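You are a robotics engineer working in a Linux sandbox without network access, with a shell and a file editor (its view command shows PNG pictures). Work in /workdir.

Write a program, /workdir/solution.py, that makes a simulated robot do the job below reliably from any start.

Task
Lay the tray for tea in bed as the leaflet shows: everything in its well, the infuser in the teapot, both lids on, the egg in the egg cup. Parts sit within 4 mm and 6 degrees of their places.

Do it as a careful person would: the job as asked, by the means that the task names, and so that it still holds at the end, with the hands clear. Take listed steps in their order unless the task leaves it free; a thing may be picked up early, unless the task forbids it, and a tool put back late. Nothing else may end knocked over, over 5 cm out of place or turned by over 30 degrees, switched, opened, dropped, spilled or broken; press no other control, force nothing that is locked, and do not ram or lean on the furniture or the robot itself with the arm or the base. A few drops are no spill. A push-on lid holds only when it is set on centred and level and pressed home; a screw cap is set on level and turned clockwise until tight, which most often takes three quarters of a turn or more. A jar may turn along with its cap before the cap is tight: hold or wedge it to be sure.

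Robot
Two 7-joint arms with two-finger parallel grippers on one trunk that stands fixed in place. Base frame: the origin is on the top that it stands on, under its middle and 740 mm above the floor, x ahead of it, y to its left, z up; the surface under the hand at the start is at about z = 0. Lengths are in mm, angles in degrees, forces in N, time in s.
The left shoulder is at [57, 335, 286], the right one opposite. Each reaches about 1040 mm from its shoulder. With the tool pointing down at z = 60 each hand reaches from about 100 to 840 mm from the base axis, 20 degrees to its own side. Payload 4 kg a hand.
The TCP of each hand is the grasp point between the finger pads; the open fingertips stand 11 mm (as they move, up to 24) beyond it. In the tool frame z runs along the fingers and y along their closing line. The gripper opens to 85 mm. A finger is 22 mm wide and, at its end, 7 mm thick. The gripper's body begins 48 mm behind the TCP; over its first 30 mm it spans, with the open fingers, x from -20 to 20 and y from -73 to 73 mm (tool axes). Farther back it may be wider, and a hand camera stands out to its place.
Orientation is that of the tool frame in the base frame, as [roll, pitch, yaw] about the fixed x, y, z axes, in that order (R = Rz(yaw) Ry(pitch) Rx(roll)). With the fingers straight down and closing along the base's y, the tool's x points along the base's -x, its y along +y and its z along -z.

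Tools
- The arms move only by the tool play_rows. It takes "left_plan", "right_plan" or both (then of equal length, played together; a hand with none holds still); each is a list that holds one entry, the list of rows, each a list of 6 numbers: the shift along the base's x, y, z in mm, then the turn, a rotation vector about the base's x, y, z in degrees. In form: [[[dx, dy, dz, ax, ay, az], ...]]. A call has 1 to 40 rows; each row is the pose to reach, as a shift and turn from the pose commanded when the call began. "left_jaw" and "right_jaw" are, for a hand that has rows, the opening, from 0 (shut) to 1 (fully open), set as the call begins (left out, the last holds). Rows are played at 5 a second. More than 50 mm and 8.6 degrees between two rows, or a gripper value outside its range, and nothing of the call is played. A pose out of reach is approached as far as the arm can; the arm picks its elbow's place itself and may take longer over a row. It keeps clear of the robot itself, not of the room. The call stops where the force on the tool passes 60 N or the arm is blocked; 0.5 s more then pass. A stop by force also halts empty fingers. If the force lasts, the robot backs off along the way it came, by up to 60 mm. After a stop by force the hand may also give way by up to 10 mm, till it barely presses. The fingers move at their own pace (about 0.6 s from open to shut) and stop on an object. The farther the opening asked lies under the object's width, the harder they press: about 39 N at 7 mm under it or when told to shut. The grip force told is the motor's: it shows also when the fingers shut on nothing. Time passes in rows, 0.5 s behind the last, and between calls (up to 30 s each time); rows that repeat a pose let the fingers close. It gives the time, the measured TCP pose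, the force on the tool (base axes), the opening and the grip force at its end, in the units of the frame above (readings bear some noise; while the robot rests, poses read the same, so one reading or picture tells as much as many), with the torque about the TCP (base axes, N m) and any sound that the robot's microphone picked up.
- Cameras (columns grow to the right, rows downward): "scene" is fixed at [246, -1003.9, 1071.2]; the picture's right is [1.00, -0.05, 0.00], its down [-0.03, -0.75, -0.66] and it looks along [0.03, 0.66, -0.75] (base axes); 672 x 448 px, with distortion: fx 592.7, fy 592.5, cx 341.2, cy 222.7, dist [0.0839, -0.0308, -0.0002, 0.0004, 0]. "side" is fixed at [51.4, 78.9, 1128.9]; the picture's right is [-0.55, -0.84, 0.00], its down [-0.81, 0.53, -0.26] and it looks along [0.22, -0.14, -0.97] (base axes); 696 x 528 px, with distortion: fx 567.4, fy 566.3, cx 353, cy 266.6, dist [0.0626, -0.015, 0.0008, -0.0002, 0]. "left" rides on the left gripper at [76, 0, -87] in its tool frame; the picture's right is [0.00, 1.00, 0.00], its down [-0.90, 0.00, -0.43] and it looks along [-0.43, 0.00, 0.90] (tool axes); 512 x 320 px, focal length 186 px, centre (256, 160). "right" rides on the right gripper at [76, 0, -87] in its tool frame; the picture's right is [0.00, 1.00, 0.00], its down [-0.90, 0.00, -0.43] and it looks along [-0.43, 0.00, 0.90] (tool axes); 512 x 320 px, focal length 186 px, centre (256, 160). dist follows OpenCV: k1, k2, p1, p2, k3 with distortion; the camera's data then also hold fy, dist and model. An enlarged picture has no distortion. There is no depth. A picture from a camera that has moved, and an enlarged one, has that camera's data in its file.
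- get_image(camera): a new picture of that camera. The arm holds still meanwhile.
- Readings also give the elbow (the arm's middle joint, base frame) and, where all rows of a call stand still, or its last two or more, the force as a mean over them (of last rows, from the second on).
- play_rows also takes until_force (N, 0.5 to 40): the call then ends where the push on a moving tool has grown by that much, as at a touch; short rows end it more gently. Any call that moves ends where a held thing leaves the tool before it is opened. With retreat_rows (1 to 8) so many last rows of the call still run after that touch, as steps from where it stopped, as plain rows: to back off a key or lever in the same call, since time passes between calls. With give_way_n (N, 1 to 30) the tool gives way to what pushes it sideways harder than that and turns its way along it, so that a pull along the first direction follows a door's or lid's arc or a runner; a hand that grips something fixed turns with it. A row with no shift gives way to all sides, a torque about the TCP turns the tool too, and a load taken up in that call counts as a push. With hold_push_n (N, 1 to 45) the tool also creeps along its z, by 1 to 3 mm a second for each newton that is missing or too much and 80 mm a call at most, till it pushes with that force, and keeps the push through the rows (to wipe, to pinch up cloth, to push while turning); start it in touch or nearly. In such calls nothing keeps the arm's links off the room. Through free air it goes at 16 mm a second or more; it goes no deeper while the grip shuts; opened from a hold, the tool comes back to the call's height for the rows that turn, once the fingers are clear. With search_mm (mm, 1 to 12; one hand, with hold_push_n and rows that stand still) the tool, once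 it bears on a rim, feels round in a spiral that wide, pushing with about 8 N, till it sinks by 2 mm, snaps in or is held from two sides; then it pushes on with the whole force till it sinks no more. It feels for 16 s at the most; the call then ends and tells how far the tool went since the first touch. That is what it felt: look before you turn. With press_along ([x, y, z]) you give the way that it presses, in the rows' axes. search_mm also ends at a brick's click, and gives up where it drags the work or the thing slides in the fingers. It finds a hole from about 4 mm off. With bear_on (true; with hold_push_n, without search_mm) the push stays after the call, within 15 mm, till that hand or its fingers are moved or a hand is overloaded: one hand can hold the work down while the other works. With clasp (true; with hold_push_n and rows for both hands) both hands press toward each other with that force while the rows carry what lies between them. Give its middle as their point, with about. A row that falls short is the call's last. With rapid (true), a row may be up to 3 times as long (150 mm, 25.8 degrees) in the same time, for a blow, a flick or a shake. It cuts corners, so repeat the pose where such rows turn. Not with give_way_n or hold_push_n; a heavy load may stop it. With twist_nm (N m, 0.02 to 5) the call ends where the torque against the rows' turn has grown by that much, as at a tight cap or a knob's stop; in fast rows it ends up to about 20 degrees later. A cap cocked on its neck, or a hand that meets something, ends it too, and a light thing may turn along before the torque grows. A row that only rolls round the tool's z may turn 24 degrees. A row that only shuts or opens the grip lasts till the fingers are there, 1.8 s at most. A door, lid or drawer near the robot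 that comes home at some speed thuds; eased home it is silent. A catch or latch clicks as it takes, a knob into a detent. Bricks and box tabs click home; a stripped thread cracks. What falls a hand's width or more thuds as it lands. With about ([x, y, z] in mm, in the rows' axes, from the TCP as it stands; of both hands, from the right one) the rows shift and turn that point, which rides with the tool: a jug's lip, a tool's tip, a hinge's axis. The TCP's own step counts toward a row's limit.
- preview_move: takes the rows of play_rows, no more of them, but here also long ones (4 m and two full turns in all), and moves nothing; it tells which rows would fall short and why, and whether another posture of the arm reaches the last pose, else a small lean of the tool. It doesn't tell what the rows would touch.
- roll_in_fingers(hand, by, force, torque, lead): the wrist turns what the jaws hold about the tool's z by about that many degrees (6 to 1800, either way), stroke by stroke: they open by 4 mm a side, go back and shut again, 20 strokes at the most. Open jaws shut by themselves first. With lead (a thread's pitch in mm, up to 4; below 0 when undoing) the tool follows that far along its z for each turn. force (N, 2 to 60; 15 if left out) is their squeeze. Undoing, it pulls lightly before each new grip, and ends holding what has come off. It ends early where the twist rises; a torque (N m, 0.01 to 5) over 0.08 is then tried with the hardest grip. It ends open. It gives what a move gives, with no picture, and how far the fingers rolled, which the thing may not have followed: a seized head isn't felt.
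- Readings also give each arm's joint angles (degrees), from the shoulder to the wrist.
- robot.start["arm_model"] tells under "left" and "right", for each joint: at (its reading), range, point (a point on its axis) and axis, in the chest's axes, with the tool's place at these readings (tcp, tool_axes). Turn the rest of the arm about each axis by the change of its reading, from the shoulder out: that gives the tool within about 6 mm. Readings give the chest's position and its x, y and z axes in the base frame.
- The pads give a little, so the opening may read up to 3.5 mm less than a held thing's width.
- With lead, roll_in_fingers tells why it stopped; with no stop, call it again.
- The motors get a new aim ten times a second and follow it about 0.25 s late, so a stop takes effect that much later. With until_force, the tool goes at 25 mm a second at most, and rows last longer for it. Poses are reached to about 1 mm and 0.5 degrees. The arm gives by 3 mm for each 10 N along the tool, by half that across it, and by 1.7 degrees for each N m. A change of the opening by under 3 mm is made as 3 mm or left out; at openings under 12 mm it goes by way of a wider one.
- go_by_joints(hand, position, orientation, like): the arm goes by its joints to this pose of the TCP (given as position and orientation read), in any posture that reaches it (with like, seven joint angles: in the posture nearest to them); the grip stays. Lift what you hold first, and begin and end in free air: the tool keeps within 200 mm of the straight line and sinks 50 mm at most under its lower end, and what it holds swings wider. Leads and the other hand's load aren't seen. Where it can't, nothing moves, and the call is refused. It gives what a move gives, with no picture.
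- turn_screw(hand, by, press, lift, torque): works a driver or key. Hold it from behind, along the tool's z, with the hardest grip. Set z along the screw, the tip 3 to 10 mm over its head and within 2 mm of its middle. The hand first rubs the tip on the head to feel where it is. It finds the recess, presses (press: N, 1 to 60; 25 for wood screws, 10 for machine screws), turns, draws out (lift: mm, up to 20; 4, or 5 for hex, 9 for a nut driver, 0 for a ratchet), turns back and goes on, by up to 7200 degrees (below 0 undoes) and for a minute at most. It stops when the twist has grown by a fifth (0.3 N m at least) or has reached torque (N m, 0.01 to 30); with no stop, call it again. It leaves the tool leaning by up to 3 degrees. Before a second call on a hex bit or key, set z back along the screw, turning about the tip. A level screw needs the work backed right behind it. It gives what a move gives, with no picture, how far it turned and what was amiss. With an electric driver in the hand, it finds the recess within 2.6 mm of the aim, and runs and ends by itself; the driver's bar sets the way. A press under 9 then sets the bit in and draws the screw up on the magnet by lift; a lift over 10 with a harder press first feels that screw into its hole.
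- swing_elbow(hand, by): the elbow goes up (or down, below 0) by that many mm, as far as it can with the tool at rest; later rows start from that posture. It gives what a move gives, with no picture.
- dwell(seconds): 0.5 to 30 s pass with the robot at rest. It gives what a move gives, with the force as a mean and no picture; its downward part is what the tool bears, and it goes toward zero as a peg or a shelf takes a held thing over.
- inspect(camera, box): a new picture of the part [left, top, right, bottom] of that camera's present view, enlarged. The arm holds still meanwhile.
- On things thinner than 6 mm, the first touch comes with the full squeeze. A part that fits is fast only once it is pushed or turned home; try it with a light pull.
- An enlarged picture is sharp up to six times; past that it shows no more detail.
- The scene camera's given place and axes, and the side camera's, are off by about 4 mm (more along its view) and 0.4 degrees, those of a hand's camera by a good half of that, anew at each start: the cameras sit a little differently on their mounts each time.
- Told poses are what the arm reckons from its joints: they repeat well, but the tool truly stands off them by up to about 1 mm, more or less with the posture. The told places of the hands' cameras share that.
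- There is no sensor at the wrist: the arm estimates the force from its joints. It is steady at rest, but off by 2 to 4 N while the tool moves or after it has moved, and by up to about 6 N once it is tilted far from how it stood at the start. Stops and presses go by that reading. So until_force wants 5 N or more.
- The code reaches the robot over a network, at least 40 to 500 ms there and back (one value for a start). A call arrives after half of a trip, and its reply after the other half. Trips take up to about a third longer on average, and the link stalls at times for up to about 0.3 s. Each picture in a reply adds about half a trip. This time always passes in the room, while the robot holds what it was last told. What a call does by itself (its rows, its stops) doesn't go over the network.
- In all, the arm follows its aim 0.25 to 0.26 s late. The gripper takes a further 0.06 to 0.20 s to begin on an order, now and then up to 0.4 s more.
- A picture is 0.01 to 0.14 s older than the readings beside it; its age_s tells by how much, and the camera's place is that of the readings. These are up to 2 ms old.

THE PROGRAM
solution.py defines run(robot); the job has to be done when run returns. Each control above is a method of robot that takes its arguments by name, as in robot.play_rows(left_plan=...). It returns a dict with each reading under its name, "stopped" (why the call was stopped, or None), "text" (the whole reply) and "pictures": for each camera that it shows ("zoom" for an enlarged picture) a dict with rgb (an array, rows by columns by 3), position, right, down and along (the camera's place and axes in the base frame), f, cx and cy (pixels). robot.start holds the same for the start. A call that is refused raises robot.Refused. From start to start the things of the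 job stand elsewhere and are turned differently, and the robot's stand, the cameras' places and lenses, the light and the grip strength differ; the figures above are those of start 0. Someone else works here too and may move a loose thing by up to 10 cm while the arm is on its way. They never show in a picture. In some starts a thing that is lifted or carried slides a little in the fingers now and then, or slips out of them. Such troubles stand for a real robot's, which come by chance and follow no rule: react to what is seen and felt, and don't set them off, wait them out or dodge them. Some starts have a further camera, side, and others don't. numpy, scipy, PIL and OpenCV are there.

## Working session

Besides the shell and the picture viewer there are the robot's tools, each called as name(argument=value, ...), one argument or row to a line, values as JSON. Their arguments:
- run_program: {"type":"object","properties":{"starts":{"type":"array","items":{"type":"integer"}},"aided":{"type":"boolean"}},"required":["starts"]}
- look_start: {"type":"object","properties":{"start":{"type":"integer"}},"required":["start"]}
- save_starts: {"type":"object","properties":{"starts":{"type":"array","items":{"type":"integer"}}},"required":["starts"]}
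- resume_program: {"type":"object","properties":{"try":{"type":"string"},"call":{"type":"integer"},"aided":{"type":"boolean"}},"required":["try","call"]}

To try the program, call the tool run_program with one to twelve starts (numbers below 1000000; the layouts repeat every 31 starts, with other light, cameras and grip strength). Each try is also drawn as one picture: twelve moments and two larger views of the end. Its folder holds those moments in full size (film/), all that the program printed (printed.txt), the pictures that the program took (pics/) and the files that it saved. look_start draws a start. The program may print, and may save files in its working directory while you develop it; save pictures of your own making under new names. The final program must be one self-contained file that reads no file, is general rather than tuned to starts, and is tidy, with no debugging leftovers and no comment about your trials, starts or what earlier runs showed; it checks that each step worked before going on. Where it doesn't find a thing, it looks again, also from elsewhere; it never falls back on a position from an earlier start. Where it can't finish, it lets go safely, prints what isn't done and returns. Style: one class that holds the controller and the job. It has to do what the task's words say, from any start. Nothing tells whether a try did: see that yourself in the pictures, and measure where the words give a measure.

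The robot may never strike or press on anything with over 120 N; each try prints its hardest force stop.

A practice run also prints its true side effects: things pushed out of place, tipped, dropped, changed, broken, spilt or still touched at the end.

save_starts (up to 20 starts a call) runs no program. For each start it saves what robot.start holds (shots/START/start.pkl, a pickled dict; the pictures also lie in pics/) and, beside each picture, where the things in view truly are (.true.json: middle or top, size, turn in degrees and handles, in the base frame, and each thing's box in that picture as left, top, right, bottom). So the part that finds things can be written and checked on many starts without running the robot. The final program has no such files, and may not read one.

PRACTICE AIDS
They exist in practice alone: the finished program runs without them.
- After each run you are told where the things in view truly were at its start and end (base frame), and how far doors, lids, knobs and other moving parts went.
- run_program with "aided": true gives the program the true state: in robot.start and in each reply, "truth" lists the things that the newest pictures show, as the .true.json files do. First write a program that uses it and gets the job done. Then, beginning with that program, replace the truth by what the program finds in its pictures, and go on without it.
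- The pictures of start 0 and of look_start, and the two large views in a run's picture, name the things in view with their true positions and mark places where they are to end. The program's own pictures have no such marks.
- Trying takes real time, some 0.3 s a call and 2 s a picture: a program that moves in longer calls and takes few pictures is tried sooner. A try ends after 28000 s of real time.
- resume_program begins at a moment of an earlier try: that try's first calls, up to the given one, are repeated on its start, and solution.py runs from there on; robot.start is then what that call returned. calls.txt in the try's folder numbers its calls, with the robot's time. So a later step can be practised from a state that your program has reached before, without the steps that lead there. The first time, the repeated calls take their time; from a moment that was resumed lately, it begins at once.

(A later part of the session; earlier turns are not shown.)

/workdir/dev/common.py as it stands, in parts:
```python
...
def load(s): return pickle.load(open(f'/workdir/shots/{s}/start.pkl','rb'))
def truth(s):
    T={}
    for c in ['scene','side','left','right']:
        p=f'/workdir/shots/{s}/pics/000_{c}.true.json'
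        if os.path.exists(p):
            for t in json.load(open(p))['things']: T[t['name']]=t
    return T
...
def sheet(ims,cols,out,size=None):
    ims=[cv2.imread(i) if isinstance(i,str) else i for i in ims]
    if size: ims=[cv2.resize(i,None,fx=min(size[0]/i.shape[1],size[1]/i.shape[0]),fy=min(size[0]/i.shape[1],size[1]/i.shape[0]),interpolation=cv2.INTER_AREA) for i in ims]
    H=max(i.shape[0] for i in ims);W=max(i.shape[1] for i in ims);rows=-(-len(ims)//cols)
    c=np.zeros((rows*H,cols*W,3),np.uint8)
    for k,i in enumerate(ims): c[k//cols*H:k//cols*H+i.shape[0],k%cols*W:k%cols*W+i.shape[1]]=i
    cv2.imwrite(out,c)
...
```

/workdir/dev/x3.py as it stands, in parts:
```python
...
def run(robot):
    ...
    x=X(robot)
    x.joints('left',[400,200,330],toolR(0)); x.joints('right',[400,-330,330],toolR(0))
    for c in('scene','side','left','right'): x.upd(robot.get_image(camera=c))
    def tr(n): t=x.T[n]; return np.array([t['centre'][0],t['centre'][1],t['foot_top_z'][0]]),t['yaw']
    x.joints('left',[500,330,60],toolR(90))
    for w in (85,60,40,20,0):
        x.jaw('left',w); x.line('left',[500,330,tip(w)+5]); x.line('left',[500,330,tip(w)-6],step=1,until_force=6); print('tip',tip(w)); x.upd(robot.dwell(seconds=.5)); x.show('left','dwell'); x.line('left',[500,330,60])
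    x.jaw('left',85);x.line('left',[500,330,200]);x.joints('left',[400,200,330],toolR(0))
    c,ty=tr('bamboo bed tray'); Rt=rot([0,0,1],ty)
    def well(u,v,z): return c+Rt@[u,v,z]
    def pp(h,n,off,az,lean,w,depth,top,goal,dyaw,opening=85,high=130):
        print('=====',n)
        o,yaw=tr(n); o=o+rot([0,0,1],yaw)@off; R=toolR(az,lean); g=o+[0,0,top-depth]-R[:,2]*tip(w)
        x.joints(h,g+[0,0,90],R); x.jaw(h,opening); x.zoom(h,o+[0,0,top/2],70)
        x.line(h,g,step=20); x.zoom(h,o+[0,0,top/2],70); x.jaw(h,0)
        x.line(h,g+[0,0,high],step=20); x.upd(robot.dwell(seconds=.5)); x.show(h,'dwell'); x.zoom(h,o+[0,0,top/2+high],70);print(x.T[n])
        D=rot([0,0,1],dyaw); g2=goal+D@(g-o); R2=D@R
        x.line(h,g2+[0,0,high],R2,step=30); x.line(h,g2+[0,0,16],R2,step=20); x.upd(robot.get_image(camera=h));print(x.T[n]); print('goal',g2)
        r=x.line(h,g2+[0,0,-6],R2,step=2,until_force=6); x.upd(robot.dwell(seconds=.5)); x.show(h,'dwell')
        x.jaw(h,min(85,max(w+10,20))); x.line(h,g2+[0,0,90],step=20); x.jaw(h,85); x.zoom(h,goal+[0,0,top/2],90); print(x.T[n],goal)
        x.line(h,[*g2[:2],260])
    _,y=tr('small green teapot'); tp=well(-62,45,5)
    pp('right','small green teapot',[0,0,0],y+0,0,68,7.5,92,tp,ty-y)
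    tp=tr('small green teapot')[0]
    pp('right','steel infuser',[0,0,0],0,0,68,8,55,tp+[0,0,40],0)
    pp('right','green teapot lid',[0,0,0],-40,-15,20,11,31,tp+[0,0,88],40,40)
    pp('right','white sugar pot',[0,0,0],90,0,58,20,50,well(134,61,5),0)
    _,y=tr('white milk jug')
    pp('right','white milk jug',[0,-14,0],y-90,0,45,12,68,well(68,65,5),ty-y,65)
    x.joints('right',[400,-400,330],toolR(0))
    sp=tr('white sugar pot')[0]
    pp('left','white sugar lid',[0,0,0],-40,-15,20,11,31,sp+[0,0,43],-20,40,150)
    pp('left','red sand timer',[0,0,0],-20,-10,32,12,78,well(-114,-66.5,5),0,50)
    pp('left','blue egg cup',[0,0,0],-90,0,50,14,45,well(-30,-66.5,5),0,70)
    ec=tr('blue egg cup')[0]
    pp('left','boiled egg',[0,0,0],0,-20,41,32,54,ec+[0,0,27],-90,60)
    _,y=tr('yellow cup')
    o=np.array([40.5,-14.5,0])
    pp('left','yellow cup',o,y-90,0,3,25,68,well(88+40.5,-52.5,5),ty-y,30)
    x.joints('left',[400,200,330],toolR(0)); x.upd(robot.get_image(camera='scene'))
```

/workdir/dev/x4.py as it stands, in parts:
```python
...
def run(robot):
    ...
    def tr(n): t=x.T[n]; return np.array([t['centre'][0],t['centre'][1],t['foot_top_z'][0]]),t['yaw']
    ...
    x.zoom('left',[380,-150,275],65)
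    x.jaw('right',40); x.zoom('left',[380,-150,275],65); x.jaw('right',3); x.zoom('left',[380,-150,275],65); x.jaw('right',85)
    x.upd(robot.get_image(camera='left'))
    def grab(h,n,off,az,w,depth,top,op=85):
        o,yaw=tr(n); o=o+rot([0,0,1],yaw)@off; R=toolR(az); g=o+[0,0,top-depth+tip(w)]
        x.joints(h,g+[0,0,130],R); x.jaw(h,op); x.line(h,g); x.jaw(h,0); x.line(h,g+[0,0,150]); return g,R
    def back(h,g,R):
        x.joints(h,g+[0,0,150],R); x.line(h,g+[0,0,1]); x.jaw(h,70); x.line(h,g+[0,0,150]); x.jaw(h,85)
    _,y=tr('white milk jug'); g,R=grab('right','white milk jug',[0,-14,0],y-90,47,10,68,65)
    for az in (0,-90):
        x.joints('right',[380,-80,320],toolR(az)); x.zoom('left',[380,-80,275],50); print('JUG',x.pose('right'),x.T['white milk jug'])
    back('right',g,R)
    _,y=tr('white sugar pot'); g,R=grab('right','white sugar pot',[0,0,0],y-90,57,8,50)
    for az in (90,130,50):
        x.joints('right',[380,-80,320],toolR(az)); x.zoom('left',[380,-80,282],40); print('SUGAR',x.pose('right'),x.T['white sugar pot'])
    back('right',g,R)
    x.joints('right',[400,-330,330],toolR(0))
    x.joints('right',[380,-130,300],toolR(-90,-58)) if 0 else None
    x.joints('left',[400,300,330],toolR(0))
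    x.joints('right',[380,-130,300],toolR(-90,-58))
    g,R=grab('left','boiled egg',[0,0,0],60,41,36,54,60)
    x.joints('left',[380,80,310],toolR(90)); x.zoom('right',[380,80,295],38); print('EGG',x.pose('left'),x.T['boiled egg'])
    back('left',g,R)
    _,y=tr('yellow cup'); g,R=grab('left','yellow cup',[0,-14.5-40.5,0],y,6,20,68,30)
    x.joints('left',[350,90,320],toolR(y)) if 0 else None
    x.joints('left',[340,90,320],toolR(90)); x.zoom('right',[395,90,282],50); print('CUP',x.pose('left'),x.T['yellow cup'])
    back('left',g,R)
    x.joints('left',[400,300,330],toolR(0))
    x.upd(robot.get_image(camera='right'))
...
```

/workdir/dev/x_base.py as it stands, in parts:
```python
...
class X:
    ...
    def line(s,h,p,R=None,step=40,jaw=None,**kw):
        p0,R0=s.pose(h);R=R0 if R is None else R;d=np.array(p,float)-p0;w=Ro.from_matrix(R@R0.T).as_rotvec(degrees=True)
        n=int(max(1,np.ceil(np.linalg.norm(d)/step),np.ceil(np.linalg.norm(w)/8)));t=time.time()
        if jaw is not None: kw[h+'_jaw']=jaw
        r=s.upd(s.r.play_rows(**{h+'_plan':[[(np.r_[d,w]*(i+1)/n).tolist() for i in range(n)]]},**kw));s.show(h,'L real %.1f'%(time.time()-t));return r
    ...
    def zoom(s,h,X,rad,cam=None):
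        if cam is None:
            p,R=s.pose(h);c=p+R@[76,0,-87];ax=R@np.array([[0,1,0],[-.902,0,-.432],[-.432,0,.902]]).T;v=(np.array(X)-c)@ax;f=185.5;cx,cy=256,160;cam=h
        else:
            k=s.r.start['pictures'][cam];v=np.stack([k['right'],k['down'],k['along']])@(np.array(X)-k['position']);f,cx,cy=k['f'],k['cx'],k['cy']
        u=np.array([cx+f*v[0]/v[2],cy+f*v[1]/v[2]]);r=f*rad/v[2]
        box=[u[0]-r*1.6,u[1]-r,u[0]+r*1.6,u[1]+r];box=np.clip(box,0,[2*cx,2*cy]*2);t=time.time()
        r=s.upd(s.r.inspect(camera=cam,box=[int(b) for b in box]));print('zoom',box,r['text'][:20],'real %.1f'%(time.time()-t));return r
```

View /workdir/out/recap1.png

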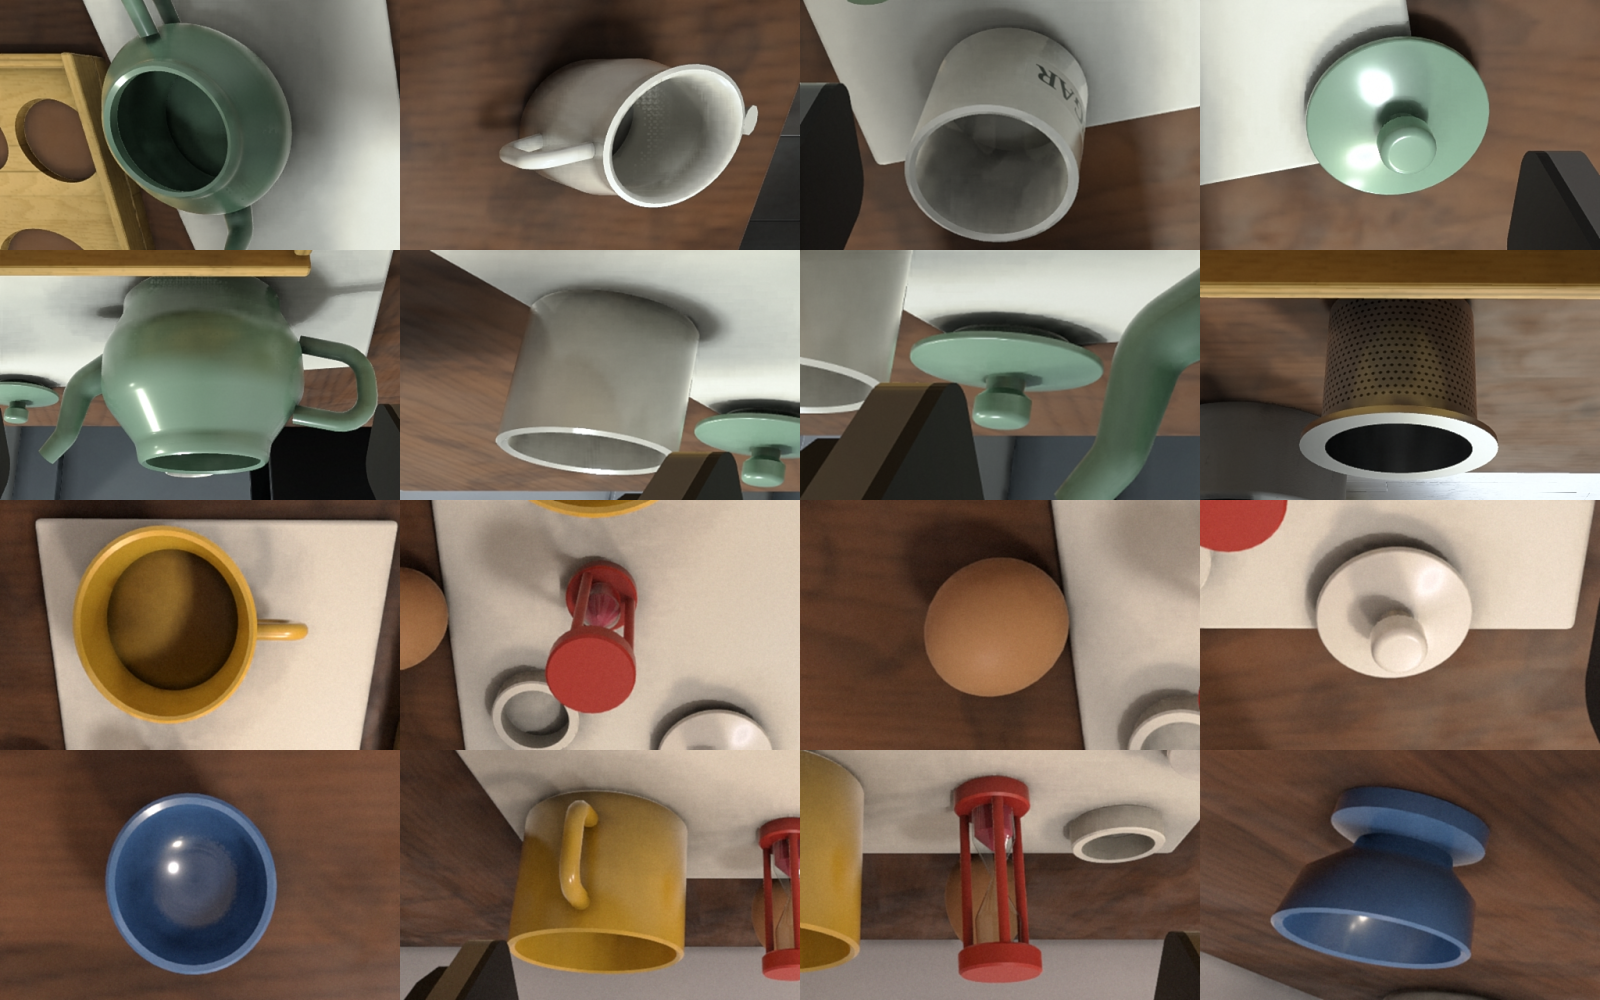

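```bash
cd /workdir; python -c "
import sys; sys.path.insert(0,'dev')
from common import *
fs=['runs/007_start24/pics/%s.png'%k for k in ['007_left','008_right','058_right','081_right','104_right','148_right','171_left','233_left','253_left']]
sheet(fs,3,'out/recap2.png',(512,320))
"; cat runs/007_start24/pics/047_zoom.json; cat runs/007_start24/pics/058_right.json; cat runs/007_start24/printed.txt | tail -50
```

```text
{"position": [469.7, -323.1, 286.1], "right": [0.2389, -0.971, -0.0038], "down": [-0.8758, -0.2171, 0.4309], "along": [-0.4192, -0.0996, -0.9024], "f": 552.1, "cx": 256.0, "cy": 235.9, "age_s": 0.022}{"position": [361.1, -77.4, 209.1], "right": [-0.9998, 0.022, 0.0026], "down": [0.0211, 0.905, 0.4249], "along": [0.0071, 0.4249, -0.9052], "f": 185.5, "cx": 256.0, "cy": 160.0, "age_s": 0.017}Traceback (most recent call last):
  File "<frozen runpy>", line 203, in _run_module_as_main
  File "<frozen runpy>", line 88, in _run_code
  File "solution.py", line 114, in run
    pp('left','yellow cup',o,y-90,0,3,25,68,well(88+40.5,-52.5,5),ty-y,30)
    ~~^^^^^^^^^^^^^^^^^^^^^^^^^^^^^^^^^^^^^^^^^^^^^^^^^^^^^^^^^^^^^^^^^^^^
  File "solution.py", line 94, in pp
    r=x.line(h,g2+[0,0,-6],R2,step=2,until_force=6); x.upd(robot.dwell(seconds=.5)); x.show(h,'dwell')
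  File "solution.py", line 62, in line
    r=s.upd(s.r.play_rows(**{h+'_plan':[[(np.r_[d,w]*(i+1)/n).tolist() for i in range(n)]]},**kw));s.show(h,'L real %.1f'%(time.time()-t));return r
            ~~~~~~~~~~~~~^^^^^^^^^^^^^^^^^^^^^^^^^^^^^^^^^^^^^^^^^^^^^^^^^^^^^^^^^^^^^^^^^^^^^^^^
           ~~~~~~~~~~~~^^
Refused: the rows must be a list of 1 to 40 entries
```

View /workdir/out/recap2.png

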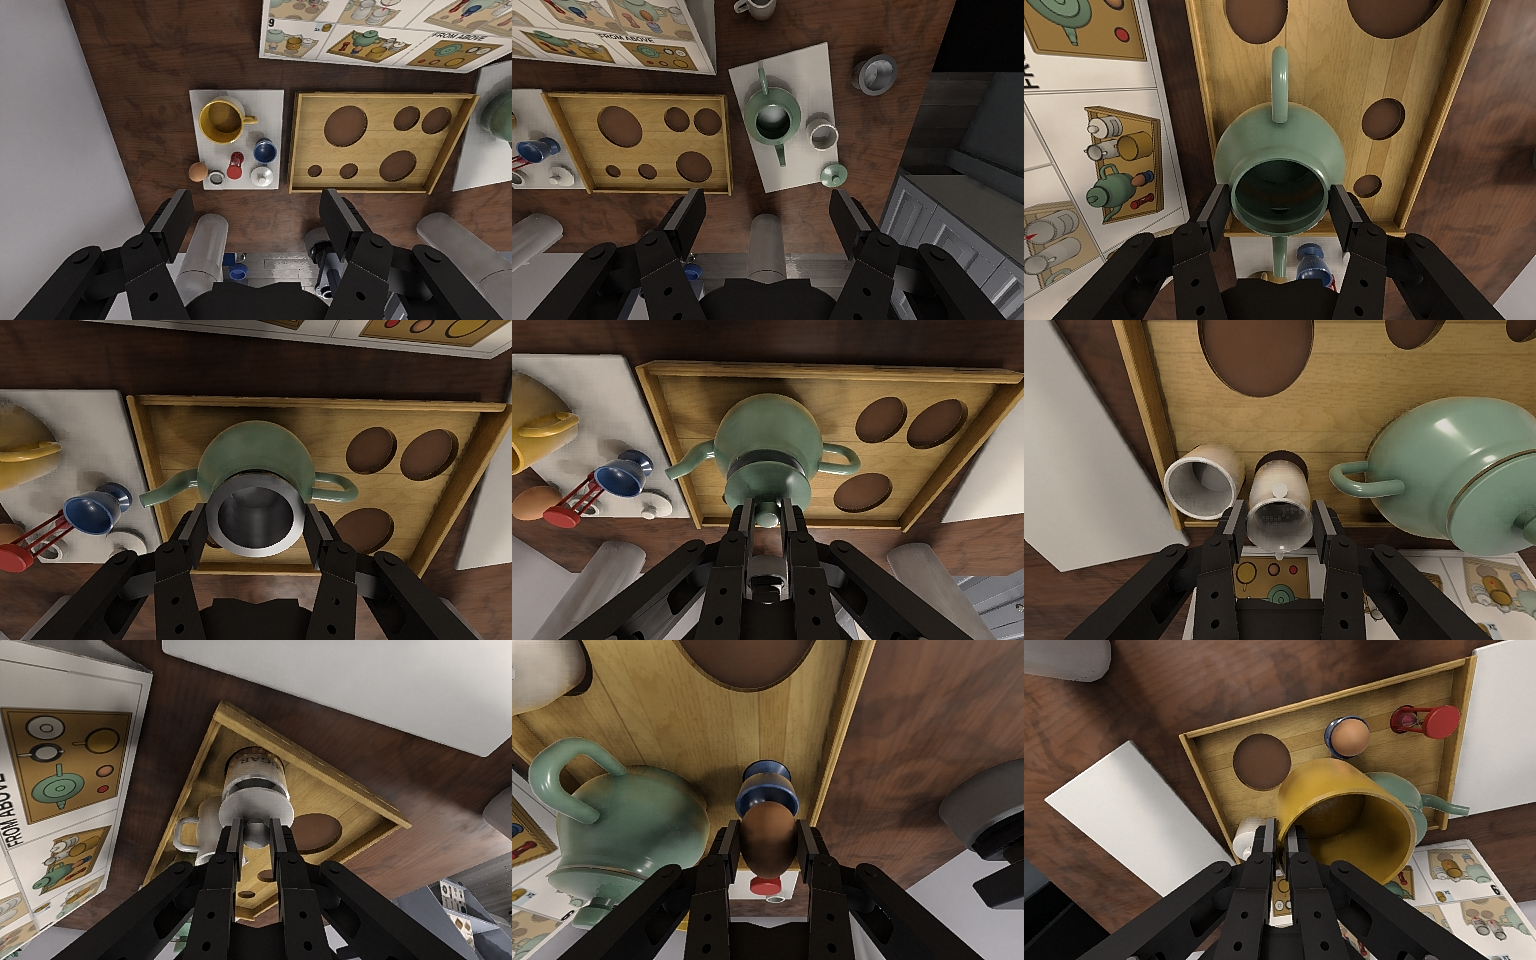

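```bash
cd /workdir; python -c "
import sys; sys.path.insert(0,'dev')
from common import *
fs=['runs/003_start2/leaf%d.png'%k for k in range(8)]
for f in fs: print(cv2.imread(f).shape)
sheet(fs[:4],2,'out/recap3.png',(800,500))
"; ls -la runs/003_start2/*.png
```

```text
(448, 672, 3)
(448, 672, 3)
(448, 672, 3)
(448, 672, 3)
(448, 672, 3)
(448, 672, 3)
(448, 672, 3)
(448, 672, 3)
-rw-r--r-- 1 agent agent 1125406 Jan  1  1970 runs/003_start2/film.png
-rw-r--r-- 1 agent agent  550847 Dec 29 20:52 runs/003_start2/leaf0.png
-rw-r--r-- 1 agent agent  520798 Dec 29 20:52 runs/003_start2/leaf1.png
-rw-r--r-- 1 agent agent  526652 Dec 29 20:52 runs/003_start2/leaf2.png
-rw-r--r-- 1 agent agent  522661 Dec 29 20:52 runs/003_start2/leaf3.png
-rw-r--r-- 1 agent agent  539957 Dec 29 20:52 runs/003_start2/leaf4.png
-rw-r--r-- 1 agent agent  488361 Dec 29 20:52 runs/003_start2/leaf5.png
-rw-r--r-- 1 agent agent  512444 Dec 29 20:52 runs/003_start2/leaf6.png
-rw-r--r-- 1 agent agent  480736 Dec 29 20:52 runs/003_start2/leaf7.png
```

```bash
cd /workdir; python -c "
import sys; sys.path.insert(0,'dev')
from common import *
fs=['runs/003_start2/leaf%d.png'%k for k in range(8)]
sheet(fs,3,'out/recap3.png',(560,374))
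"
```

```text
(no output)
```

View /workdir/out/recap3.png

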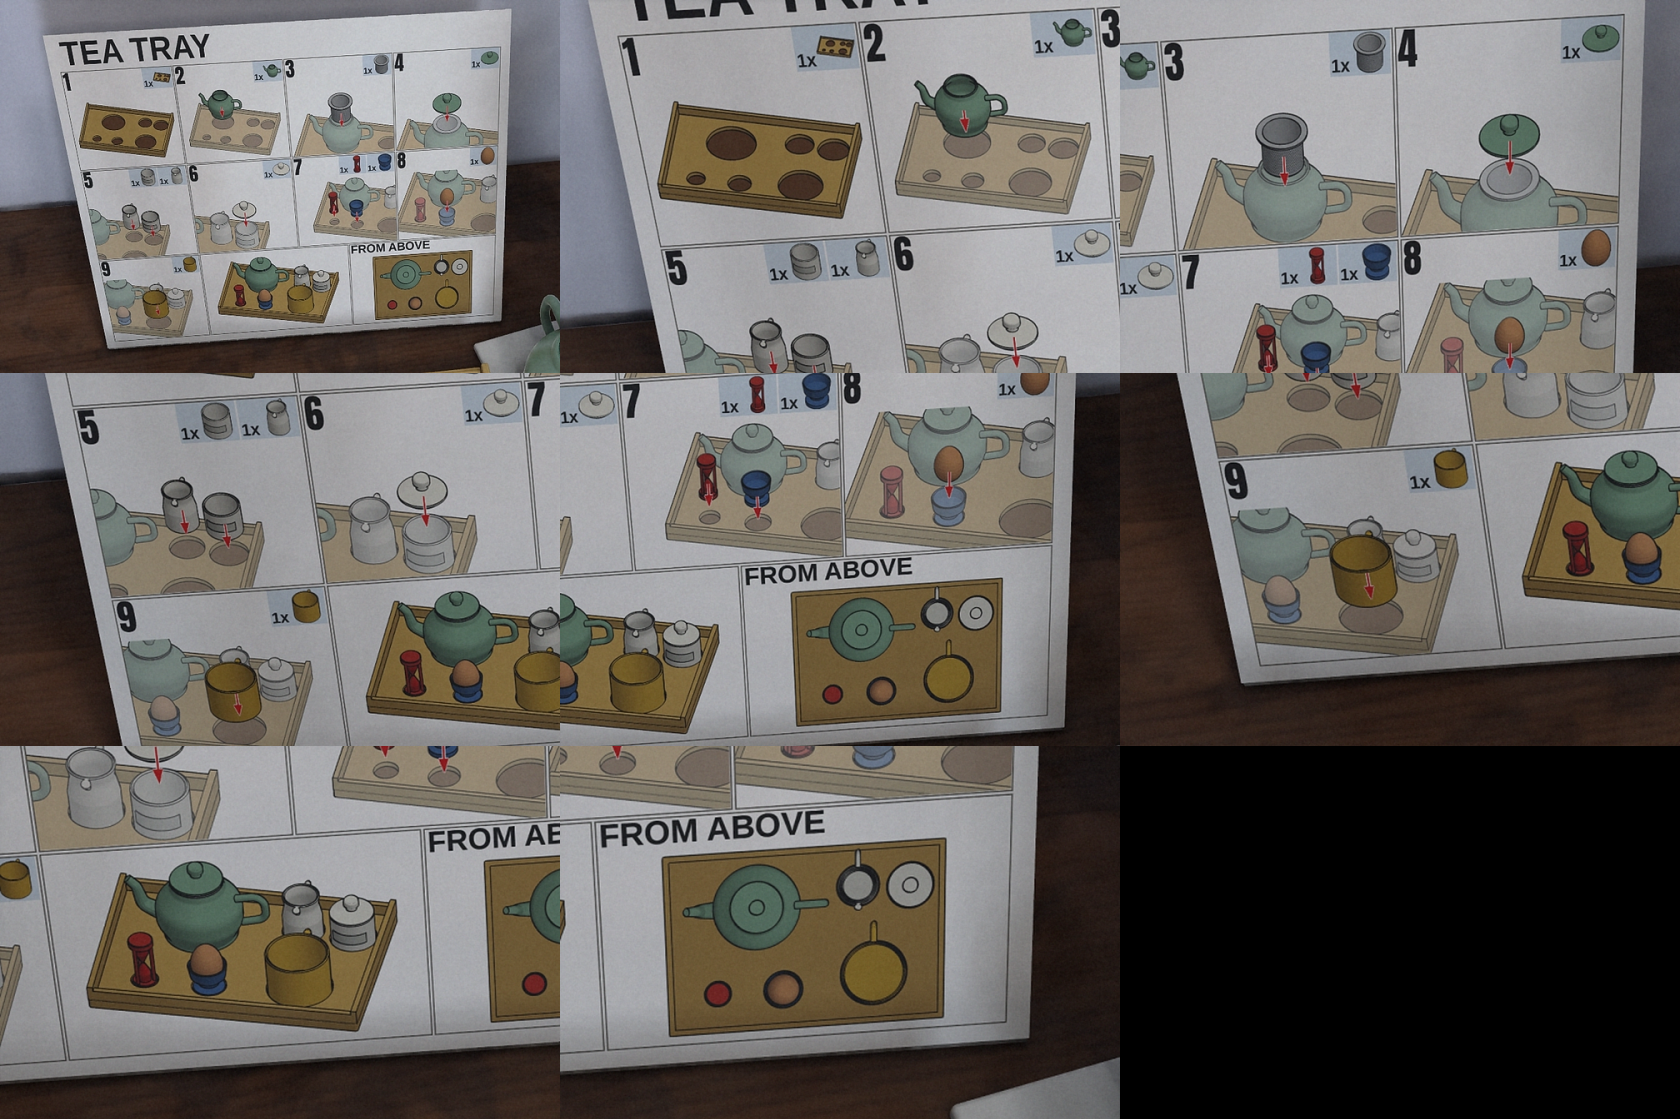

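```bash
cd /workdir; cat > /tmp/a.py <<'E'
import sys; sys.path.insert(0,'dev')
from common import *
cols={'small green teapot':(0,160,0),'yellow cup':(0,200,255),'white milk jug':(255,0,255),'white sugar pot':(255,255,255),'blue egg cup':(255,80,0),'red sand timer':(0,0,255),'steel infuser':(128,128,128),'green teapot lid':(120,255,120),'white sugar lid':(255,255,0),'boiled egg':(60,120,200),'succulent':(0,80,0)}
im=np.zeros((900,1400,3),np.uint8)
f=lambda x,y:(int(700-y),int(780-x))
for x in range(0,800,100): cv2.line(im,f(x,-700),f(x,700),(40,40,40)); cv2.putText(im,str(x),f(x,700),0,.4,(255,255,255))
for y in range(-600,700,100): cv2.line(im,f(-100,y),f(780,y),(40,40,40)); cv2.putText(im,str(y),f(765,y),0,.4,(255,255,255))
for s in range(31):
    T=truth(s)
    for n,c in cols.items():
        if n in T:
            x,y,z=T[n]['centre']; cv2.circle(im,f(x,y),5,c,-1); cv2.putText(im,str(s),f(x-3,y-6),0,.3,c)
    for n in ('bamboo bed tray','tea tray leaflet'):
        t=T[n]; a=np.radians(t['yaw']); R=np.array([[np.cos(a),-np.sin(a)],[np.sin(a),np.cos(a)]])
        P=np.array([[1,1],[1,-1],[-1,-1],[-1,1]])*np.array(t['size'][:2])/2@R.T+t['centre'][:2]
        cv2.polylines(im,[np.array([f(*p) for p in P])],True,(60,90,90) if 'bamboo' in n else (90,60,60))
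    st=load(s)
    print(s,st['left_position'],np.round(st['left_orientation']),st['right_position'],np.round(st['right_orientation']),list(st['pictures']),T['succulent']['centre'][:2] if 'succulent' in T else None)
for y in(330,-330): cv2.circle(im,f(60,y),48,(200,200,200))
cv2.circle(im,f(0,0),50,(200,200,200))
cv2.imwrite('out/a.png',im)
E
python /tmp/a.py
```

```text
0 [534.2, 294.2, 240.6] [180.   0. 180.] [439.1, -136.2, 305.4] [-180.    0.  180.] ['scene', 'right', 'left', 'side'] [670.0, 515.0]
1 [407.2, 213.3, 336.9] [180.   0. 180.] [484.7, -246.4, 279.9] [-180.    0.  180.] ['scene', 'right', 'left', 'side'] None
2 [469.5, 273.9, 248.9] [ 180.    0. -180.] [445.0, -115.1, 282.8] [ 180.    0. -180.] ['scene', 'right', 'left', 'side'] [670.0, 515.0]
3 [510.1, 364.5, 259.0] [-180.    0.  180.] [436.7, -143.6, 324.2] [180.   0. 180.] ['scene', 'right', 'left', 'side'] [670.0, 515.0]
4 [424.1, 176.6, 348.9] [180.  -0. 180.] [483.2, -249.6, 244.7] [-180.    0.  180.] ['scene', 'right', 'left', 'side'] None
5 [433.6, 152.3, 292.3] [-180.    0. -180.] [450.6, -303.1, 297.0] [ 180.    0. -180.] ['scene', 'right', 'left', 'side'] None
6 [456.9, 295.6, 272.1] [-180.    0.  180.] [434.2, -150.9, 317.3] [180.   0. 180.] ['scene', 'right', 'left', 'side'] [670.0, 515.0]
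7 [455.9, 59.3, 249.6] [-180.    0.  180.] [414.0, -470.6, 335.2] [ 180.   -0. -180.] ['scene', 'right', 'left', 'side'] None
8 [540.6, -54.2, 283.1] [180.   0. 180.] [432.3, -546.9, 338.1] [-180.   -0. -180.] ['scene', 'right', 'left', 'side'] None
9 [404.2, 219.3, 314.9] [-180.    0. -180.] [437.9, -140.5, 318.7] [180.   0. 180.] ['scene', 'right', 'left', 'side'] None
10 [456.5, 295.6, 337.5] [180.   0. 180.] [450.4, -91.3, 257.6] [ 180.    0. -180.] ['scene', 'right', 'left', 'side'] None
11 [504.7, 201.1, 251.1] [-180.    0. -180.] [429.2, -164.1, 293.6] [ 180.    0. -180.] ['scene', 'right', 'left', 'side'] [670.0, 465.0]
12 [447.9, 103.0, 272.0] [ 180.    0. -180.] [372.7, -269.5, 320.9] [-180.    0.  180.] ['scene', 'right', 'left', 'side'] None
13 [452.3, 83.4, 268.5] [-180.    0.  180.] [445.3, -311.2, 281.8] [-180.    0. -180.] ['scene', 'right', 'left', 'side'] None
14 [423.7, 178.9, 327.1] [-180.    0.  180.] [440.6, -130.7, 312.3] [180.   0. 180.] ['scene', 'right', 'left', 'side'] None
15 [408.5, 209.3, 276.2] [-180.    0.  180.] [442.9, -123.8, 306.0] [-180.    0.  180.] ['scene', 'right', 'left', 'side'] None
16 [412.4, 203.6, 287.3] [180.   0. 180.] [362.1, -101.9, 348.2] [180.   0. 180.] ['scene', 'right', 'left', 'side'] None
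17 [506.0, 422.8, 301.1] [-180.    0.  180.] [457.5, -44.3, 270.2] [180.   0. 180.] ['scene', 'right', 'left', 'side'] [670.0, 565.0]
18 [470.7, 272.1, 259.0] [ 180.    0. -180.] [432.2, -157.5, 268.3] [180.   0. 180.] ['scene', 'right', 'left', 'side'] [670.0, 515.0]
19 [430.8, 160.5, 264.4] [-180.    0.  180.] [427.8, -167.8, 324.6] [-180.    0.  180.] ['scene', 'right', 'left', 'side'] None
20 [491.5, 231.9, 243.1] [ 180.    0. -180.] [429.4, -166.1, 295.8] [180.   0. 180.] ['scene', 'right', 'left', 'side'] [670.0, 515.0]
21 [451.9, 303.1, 257.6] [180.   0. 180.] [451.8, -89.7, 255.0] [180.   0. 180.] ['scene', 'right', 'left', 'side'] [670.0, 515.0]
22 [465.0, 358.2, 343.5] [180.   0. 180.] [446.3, -109.6, 315.7] [-180.    0.  180.] ['scene', 'right', 'left', 'side'] [670.0, 565.0]
23 [465.9, 279.5, 240.6] [-180.    0.  180.] [446.6, -110.3, 241.4] [ 180.    0. -180.] ['scene', 'right', 'left', 'side'] [670.0, 515.0]
24 [364.7, 92.7, 339.4] [180.   0. 180.] [451.9, -301.2, 256.5] [-180.   -0.  180.] ['scene', 'right', 'left', 'side'] None
25 [446.2, 310.6, 253.9] [ 180.    0. -180.] [457.5, -49.4, 264.2] [-180.    0. -180.] ['scene', 'right', 'left', 'side'] [670.0, 565.0]
26 [447.4, 105.4, 302.5] [-180.    0.  180.] [471.0, -271.6, 261.1] [180.   0. 180.] ['scene', 'right', 'left', 'side'] None
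27 [406.8, 215.0, 348.6] [-180.    0.  180.] [446.7, -109.4, 249.7] [ 180.    0. -180.] ['scene', 'right', 'left', 'side'] None
28 [467.3, 277.9, 340.8] [ 180.    0. -180.] [432.2, -157.5, 291.7] [-180.    0. -180.] ['scene', 'right', 'left', 'side'] None
29 [412.9, 201.9, 296.9] [-180.    0.  180.] [524.7, -237.9, 273.8] [-180.    0. -180.] ['scene', 'right', 'left', 'side'] None
30 [411.7, 203.4, 277.5] [-180.   -0.  180.] [500.5, -212.7, 251.2] [180.   0. 180.] ['scene', 'right', 'left', 'side'] None
```

View /workdir/out/a.png

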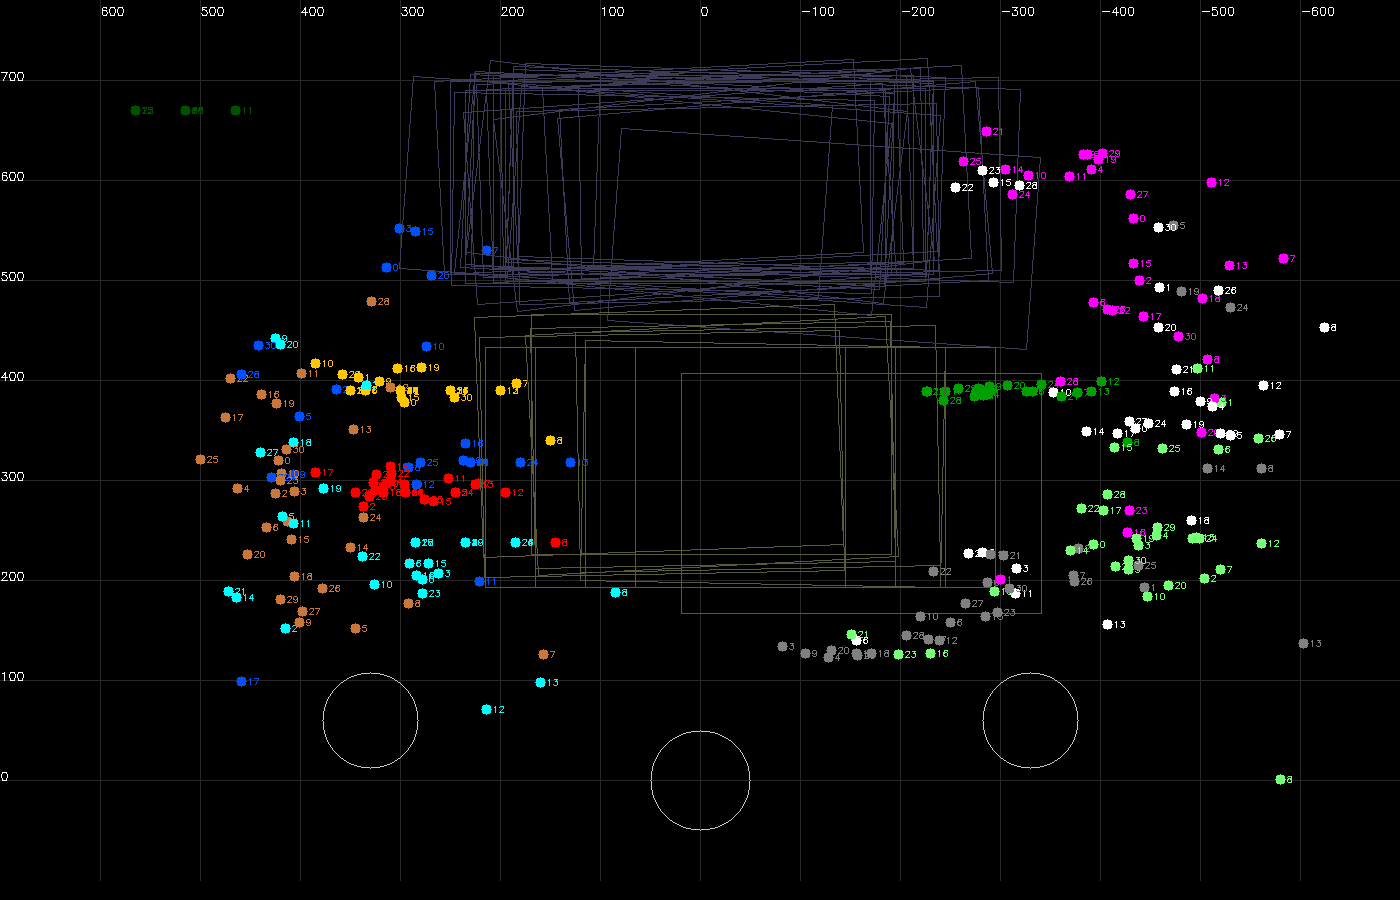

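```bash
mkdir -p /workdir/src && cd /workdir && cat > src/a_geometry.py <<'E'
"""Lays the tea tray as the leaflet shows.

The hand cameras find every part by fitting the outline of its known shape to
the edges in the pictures. A planner picks a hand and a grasp that clear the
room at both ends, and each part is measured again in the fingers, lowered
until it is felt to sit, and checked in its place.

Lengths are in mm and angles in degrees. A pose is a 4 x 4 matrix in the base
frame. A thing's own frame has its origin under its axis, at its foot.
"""
from functools import lru_cache
from itertools import product
from types import SimpleNamespace as Record

import cv2
import numpy as np
from scipy.ndimage import gaussian_filter1d, maximum_filter
from scipy.spatial.transform import Rotation

X, Y, UP = np.eye(3)


# ---------------------------------------------------------------- geometry

def norm(vectors):
    return np.sqrt(np.sum(np.square(vectors), axis=-1))


def unit(vectors):
    return vectors / np.maximum(norm(vectors), 1e-9)[..., None]


def wrapped(angle, period=360):
    return (angle + period / 2) % period - period / 2


def heading(angle):
    """The level unit vectors at these azimuths."""
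    angle = np.radians(angle)
    return np.stack([np.cos(angle), np.sin(angle), np.zeros_like(angle)], axis=-1)


def azimuth(vector):
    return np.degrees(np.arctan2(vector[1], vector[0]))


def turn(vector):
    """The rotation matrix of a rotation vector."""
    return cv2.Rodrigues(np.radians(vector, dtype=float))[0]


def turn_vector(rotation):
    return Rotation.from_matrix(rotation[:3, :3]).as_rotvec(degrees=True)


def frame(position=(0, 0, 0), rotation=np.eye(3)):
    pose = np.eye(4)
    pose[:3, :3], pose[:3, 3] = rotation, position
    return pose


def standing(position, yaw=0):
    return frame(position, turn(UP * yaw))


def inverse(pose):
    return frame(-pose[:3, 3] @ pose[:3, :3], pose[:3, :3].T)


def to_base(pose, points):
    return points @ pose[:3, :3].T + pose[:3, 3]


def to_own(pose, points):
    return (points - pose[:3, 3]) @ pose[:3, :3]


def shifted(pose, shift):
    return frame(pose[:3, 3] + shift, pose[:3, :3])


def at_height(pose, z):
    return shifted(pose, UP * (z - pose[2, 3]))


def nudged(pose, step, about):
    """The pose after a shift (step[:3]) and a turn (step[3:]) about a point."""
    rotation = turn(step[3:])
    return frame(about + step[:3] - rotation @ about, rotation) @ pose


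def step_between(start, end, about=None):
    """The shift and turn about a point that take one pose to another."""
    about = start[:3, 3] if about is None else about
    motion = end @ inverse(start)
    return np.r_[to_base(motion, about) - about, turn_vector(motion)]


def tilt(pose, other=np.eye(4)):
    """The angle between the z axes of two poses."""
    return np.degrees(np.arccos(np.clip(pose[:3, 2] @ other[:3, 2], -1, 1)))


def spaced(corners, spacing):
    """Points about this far apart along a polyline."""
    corners = np.asarray(corners, float)
    along = np.r_[0, np.cumsum(norm(np.diff(corners[:, :3], axis=0)))]
    stations = np.linspace(0, along[-1], max(2, round(along[-1] / spacing) + 1))
    return np.stack([np.interp(stations, along, column) for column in corners.T], axis=1)


def tool_rotation(side, lean=0):
    """Fingers down, the camera at this azimuth, the fingers leaning toward it."""
    return turn(UP * side) @ np.diag([1., -1, -1]) @ turn(Y * lean)


E
cat > src/b_arm.py <<'E'
# ------------------------------------------------------------ arm and hand

UPPER_ARM, FOREARM, WRIST_TO_TCP = 420.8, 314.3, 309.5
OPEN = 85.0
HAND_CAMERA = frame((76, 0, -87), np.array([[0, 1, 0], [-.902, 0, -.432], [-.432, 0, .902]]).T)
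HAND_PICTURE = Record(width=512, height=320, f=185.5)
MAST = np.vstack([spaced([(0, 0, 10, 55), (0, 0, 60, 55)], 25),
                  spaced([(70, 0, 115, 38), (-90, 0, 115, 38)], 30),
                  spaced([(-20, 0, 115, 45), (-95, 0, 805, 45)], 40)])


def arm_model(start, hand):
    """The arm's joint axes and its tool's pose with all joints at zero."""
    told = start["arm_model"][hand]
    points, axes = np.array(told["point"], float), np.array(told["axis"], float)
    tool = frame(told["tcp"], np.transpose(told["tool_axes"]))
    for joint, angle in enumerate(told["at"]):
        undo = nudged(np.eye(4), np.r_[0, 0, 0, -angle * axes[joint]], points[joint])
        points[joint + 1:] = to_base(undo, points[joint + 1:])
        axes[joint + 1:] = axes[joint + 1:] @ undo[:3, :3].T
        tool = undo @ tool
    chest = np.array(start["chest position"])
    return Record(points=points + chest, axes=np.round(axes),
                  tool=frame(tool[:3, 3] + chest, np.round(tool[:3, :3])),
                  shoulder=np.r_[points[0, :2], points[1, 2]] + chest,
                  limits=np.array(told["range"], float).T)


def forward(arm, angles):
    """The joints' points and axes and the tool's pose at these joint angles."""
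    rotation, shift = np.eye(3), np.zeros(3)
    points, axes = np.empty((7, 3)), np.empty((7, 3))
    for joint, angle in enumerate(angles):
        points[joint] = rotation @ arm.points[joint] + shift
        axes[joint] = rotation @ arm.axes[joint]
        step = turn(axes[joint] * angle)
        rotation, shift = step @ rotation, step @ (shift - points[joint]) + points[joint]
    return points, axes, frame(shift, rotation) @ arm.tool


def within_limits(arm, angles, margin=5):
    return np.all(angles > arm.limits[0] + margin) and np.all(angles < arm.limits[1] - margin)


def posture(arm, tool, swing=0):
    """Joint angles for a tool pose, the elbow swung so far from its top; or None."""
    wrist = tool[:3, 3] - WRIST_TO_TCP * tool[:3, 2] - arm.shoulder
    reach = norm(wrist)
    if not 150 < reach < UPPER_ARM + FOREARM - 5:
        return None
    line = wrist / reach
    along = (UPPER_ARM ** 2 + reach ** 2 - FOREARM ** 2) / (2 * reach)
    aside = turn(line * swing) @ unit(UP - line * line[2])
    elbow = along * line + np.sqrt(UPPER_ARM ** 2 - along ** 2) * aside
    sense = 1 if elbow[:2] @ wrist[:2] > 0 else -1
    q1, q2 = azimuth(sense * elbow), sense * np.degrees(np.arccos(elbow[2] / UPPER_ARM))
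    rotation = turn(UP * q1) @ turn(Y * q2)
    forearm = unit(wrist - elbow) @ rotation
    q3, q4 = azimuth(forearm), np.degrees(np.arccos(forearm[2]))
    rest = (rotation @ turn(UP * q3) @ turn(Y * q4)).T @ tool[:3, :3] @ arm.tool[:3, :3].T
    q5, q6 = azimuth(rest[:, 2]), np.degrees(np.arccos(rest[2, 2]))
    q7 = azimuth((-rest[2, 0], rest[2, 1]))
    angles = np.array([q1, q2, q3, q4, q5, q6, q7]) * arm.axes.sum(axis=1)
    return angles if within_limits(arm, angles) else None


def follow(arm, angles, path):
    """The joint angles that the robot takes along a path; None at a joint's limit."""
    scale = np.r_[np.full(3, 1e-3), np.full(3, np.pi / 180)]
    track = []
    for pose in path:
        for _ in range(2):
            points, axes, tool = forward(arm, angles)
            jacobian = np.hstack([np.cross(axes, tool[:3, 3] - points) / 1000, axes]).T
            error = step_between(tool, pose) * scale
            angles = angles + np.degrees(jacobian.T @ np.linalg.solve(
                jacobian @ jacobian.T + 1e-6 * np.eye(6), error))
        if norm(error[:3]) > 0.01 or not within_limits(arm, angles, 3):
            return None
        track.append(angles)
    return track


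def straight(start, end, stride=40, long_way=False):
    """Poses along a straight line, each within one row of the last."""
    shift, rotation = end[:3, 3] - start[:3, 3], end[:3, :3] @ start[:3, :3].T
    yaw = 2 * azimuth((1 + np.trace(rotation), rotation[1, 0] - rotation[0, 1]))
    lean = turn_vector(turn(-UP * yaw) @ rotation)
    if long_way:
        yaw -= np.copysign(360, yaw)
    count = max(1, int(np.ceil(max(norm(shift) / stride, np.hypot(yaw, norm(lean)) / 8))))
    return [frame(start[:3, 3] + shift * part, turn(UP * yaw * part) @ turn(lean * part) @ start[:3, :3])
            for part in np.arange(1, count + 1) / count]


def fingertip(width):
    """How far the fingertips stand beyond the TCP at this opening."""
    return 11 + (np.sqrt(57.15 ** 2 - (width / 2 - 4.9) ** 2) - 43) * 13 / 13.9


@lru_cache(maxsize=None)
def hand_balls(width):
    """Balls (x, y, z, radius) in the tool frame that cover the hand."""
    y, z = width / 2, fingertip(width)
    knuckle = np.interp(width, (0, 40, 85), (56, 62, 67)), np.interp(width, (0, 40, 85), (-66, -76, -88))
    chains = [[(x, y + 3.7, z - 3.7, 4.4), (x, y + 3.7, z - 35, 4.4)] for x in (-7.3, 0, 7.3)]
    chains += [[(0, y + 8, z - 12, 7), (0, y + 10, z - 44, 8)]]
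    chains += [[(x, y + 8, z - 45, 8), (x, 13, -78, 8)] for x in (-12, 12)]
    chains += [[(x, y + 12, z - 47, 9), (x, y + 25, z - 52, 10), (x, *knuckle, 11), (x, 35, -100, 11)]
               for x in (-7, 7)]
    finger = np.vstack([spaced(chain, 1.5 * chain[0][3]) for chain in chains])
    body = [(0, -14, -69, 22), (0, 14, -69, 22), (0, 0, -100, 42), (0, 0, -130, 42), (0, 0, -160, 46),
            (-43, 0, -101, 26), (80, 0, -98, 25), (55, 0, -112, 20), (54, -24, -154, 33), (54, 24, -154, 33),
            (0, 0, -200, 50), (0, 0, -240, 50), (0, 0, -275, 50)]
    return np.vstack([finger, finger * (1, -1, 1, 1), body])


def placed(pose, balls):
    return np.c_[to_base(pose, balls[:, :3]), balls[:, 3]]


def arm_balls(arm, angles):
    """Balls that cover the arm: first its pillar and upper arm, then its forearm."""
    points = forward(arm, angles)[0]
    shoulder, elbow, wrist = np.r_[arm.shoulder, 66], np.r_[points[3], 66], np.r_[points[5], 56]
    pillar = spaced([(*arm.shoulder[:2], 0, 52), (*arm.shoulder, 52)], 40)
    return np.vstack([pillar, np.linspace(shoulder, elbow, 9)]), np.linspace(elbow, wrist, 7)[1:]


def gap(balls, others):
    """For each ball, the distance to the nearest of the others."""
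    squares = (np.sum(balls[:, :3] ** 2, axis=1)[:, None] + np.sum(others[:, :3] ** 2, axis=1)
               - 2 * balls[:, :3] @ others[:, :3].T)
    return np.min(np.sqrt(np.maximum(squares, 0)) - others[:, 3], axis=1) - balls[:, 3]


E
cat > /tmp/t.py <<'E'
import sys,time; sys.path.insert(0,'/workdir/dev')
from common import load
exec(open('/workdir/src/a_geometry.py').read()+open('/workdir/src/b_arm.py').read())
np.set_printoptions(precision=1,suppress=True,linewidth=150)
st=load(0); print(st['arm_model']['left'].keys(), st['arm_model']['left']['range'])
for h,ps in (('left',[(370,300),(220,300),(220,60),(500,60),(530,300)]),('right',[(370,-430),(220,-430),(220,-170),(530,-200),(530,-430)])):
    a=arm_model(st,h); print(a.shoulder,a.limits)
    print(forward(a,st[h+'_joint angles'])[2][:3,3],st[h+'_position'])
    for x,y in ps:
        T=frame((x,y,330),tool_rotation(0)); q=posture(a,T); P,A,T2=forward(a,q); print(x,y,q,'elbow',P[3],step_between(T,T2))
t=time.time(); path=straight(T,frame((300,-100,200),tool_rotation(100,20))); tr=follow(a,q,path); print(len(path),tr[-1],time.time()-t,step_between(forward(a,tr[-1])[2],frame((300,-100,200),tool_rotation(100,20))))
print(tool_rotation(0,20)[:,2], len(hand_balls(85.)))
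E
python /tmp/t.py
```

```text
dict_keys(['at', 'range', 'point', 'axis', 'slides', 'tcp', 'tool_axes']) [[-175.0, 175.0], [-126.0, 126.0], [-175.0, 175.0], [2.0, 145.0], [-175.0, 175.0], [-117.0, 117.0], [-175.0, 175.0]]
[ 59.9 330.1 285.7] [[-175. -126. -175.    2. -175. -117. -175.]
 [ 175.  126.  175.  145.  175.  117.  175.]]
[534.  295.  240.4] [534.2, 294.2, 240.6]
370 300 [  5.5   0.6   0.  101.7  -0.   77.7  -5.5] elbow [ 64.9 335.  706.5] [ 0.  -1.4 -0.   0.   0.   0. ]
220 300 [ 10.6 -20.7   0.  118.    0.   82.7 -10.6] elbow [-85.4 362.9 679.3] [-0.1 -1.4 -0.  -0.  -0.  -0. ]
220 60 [ 59.3   0.9  -0.  101.4   0.   77.7 -59.3] elbow [ 68.1 326.9 706.4] [-1.1 -0.9 -0.   0.  -0.   0. ]
500 60 [ 31.5  28.8  -0.   64.    0.   87.2 -31.5] elbow [235.3 228.8 654.6] [-0.6 -1.3 -0.   0.   0.   0. ]
530 300 [ 3.7 22.2  0.  74.4  0.  83.4 -3.7] elbow [218.8 325.3 675.4] [ 0.  -1.4 -0.   0.  -0.   0. ]
[  59.9 -329.9  285.7] [[-175. -126. -175.    2. -175. -117. -175.]
 [ 175.  126.  175.  145.  175.  117.  175.]]
[ 439.6 -136.2  305.3] [439.1, -136.2, 305.4]
370 -430 [-17.9   2.5   0.   99.7  -0.   77.8  17.9] elbow [  76.  -340.7  706.1] [ 0.5  1.2 -0.1  0.  -0.  -0. ]
220 -430 [-32.  -16.8  -0.  115.8  -0.   81.   32. ] elbow [ -46.1 -270.   688.5] [ 0.8  1.1 -0.1  0.   0.   0. ]
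220 -170 [ 45.  -11.3   0.  112.1   0.   79.2 -45. ] elbow [   5.3 -392.   698.3] [-0.9  0.9 -0.1  0.  -0.  -0. ]
530 -200 [ 15.4  24.5  -0.   70.8  -0.   84.7 -15.4] elbow [ 229.8 -288.5  668.5] [-0.3  1.3 -0.  -0.  -0.   0. ]
530 -430 [-12.   23.5   0.   72.3  -0.   84.2  12. ] elbow [ 223.  -370.1  671.5] [ 0.4  1.3 -0.   0.   0.  -0. ]
13 [ -0.5   9.5 -29.5 124.1 -21.2  43.2  86.6] 0.0055882930755615234 [-0. -0.  0. -0.  0.  0.]
[ 0.3  0.  -0.9] 113
```

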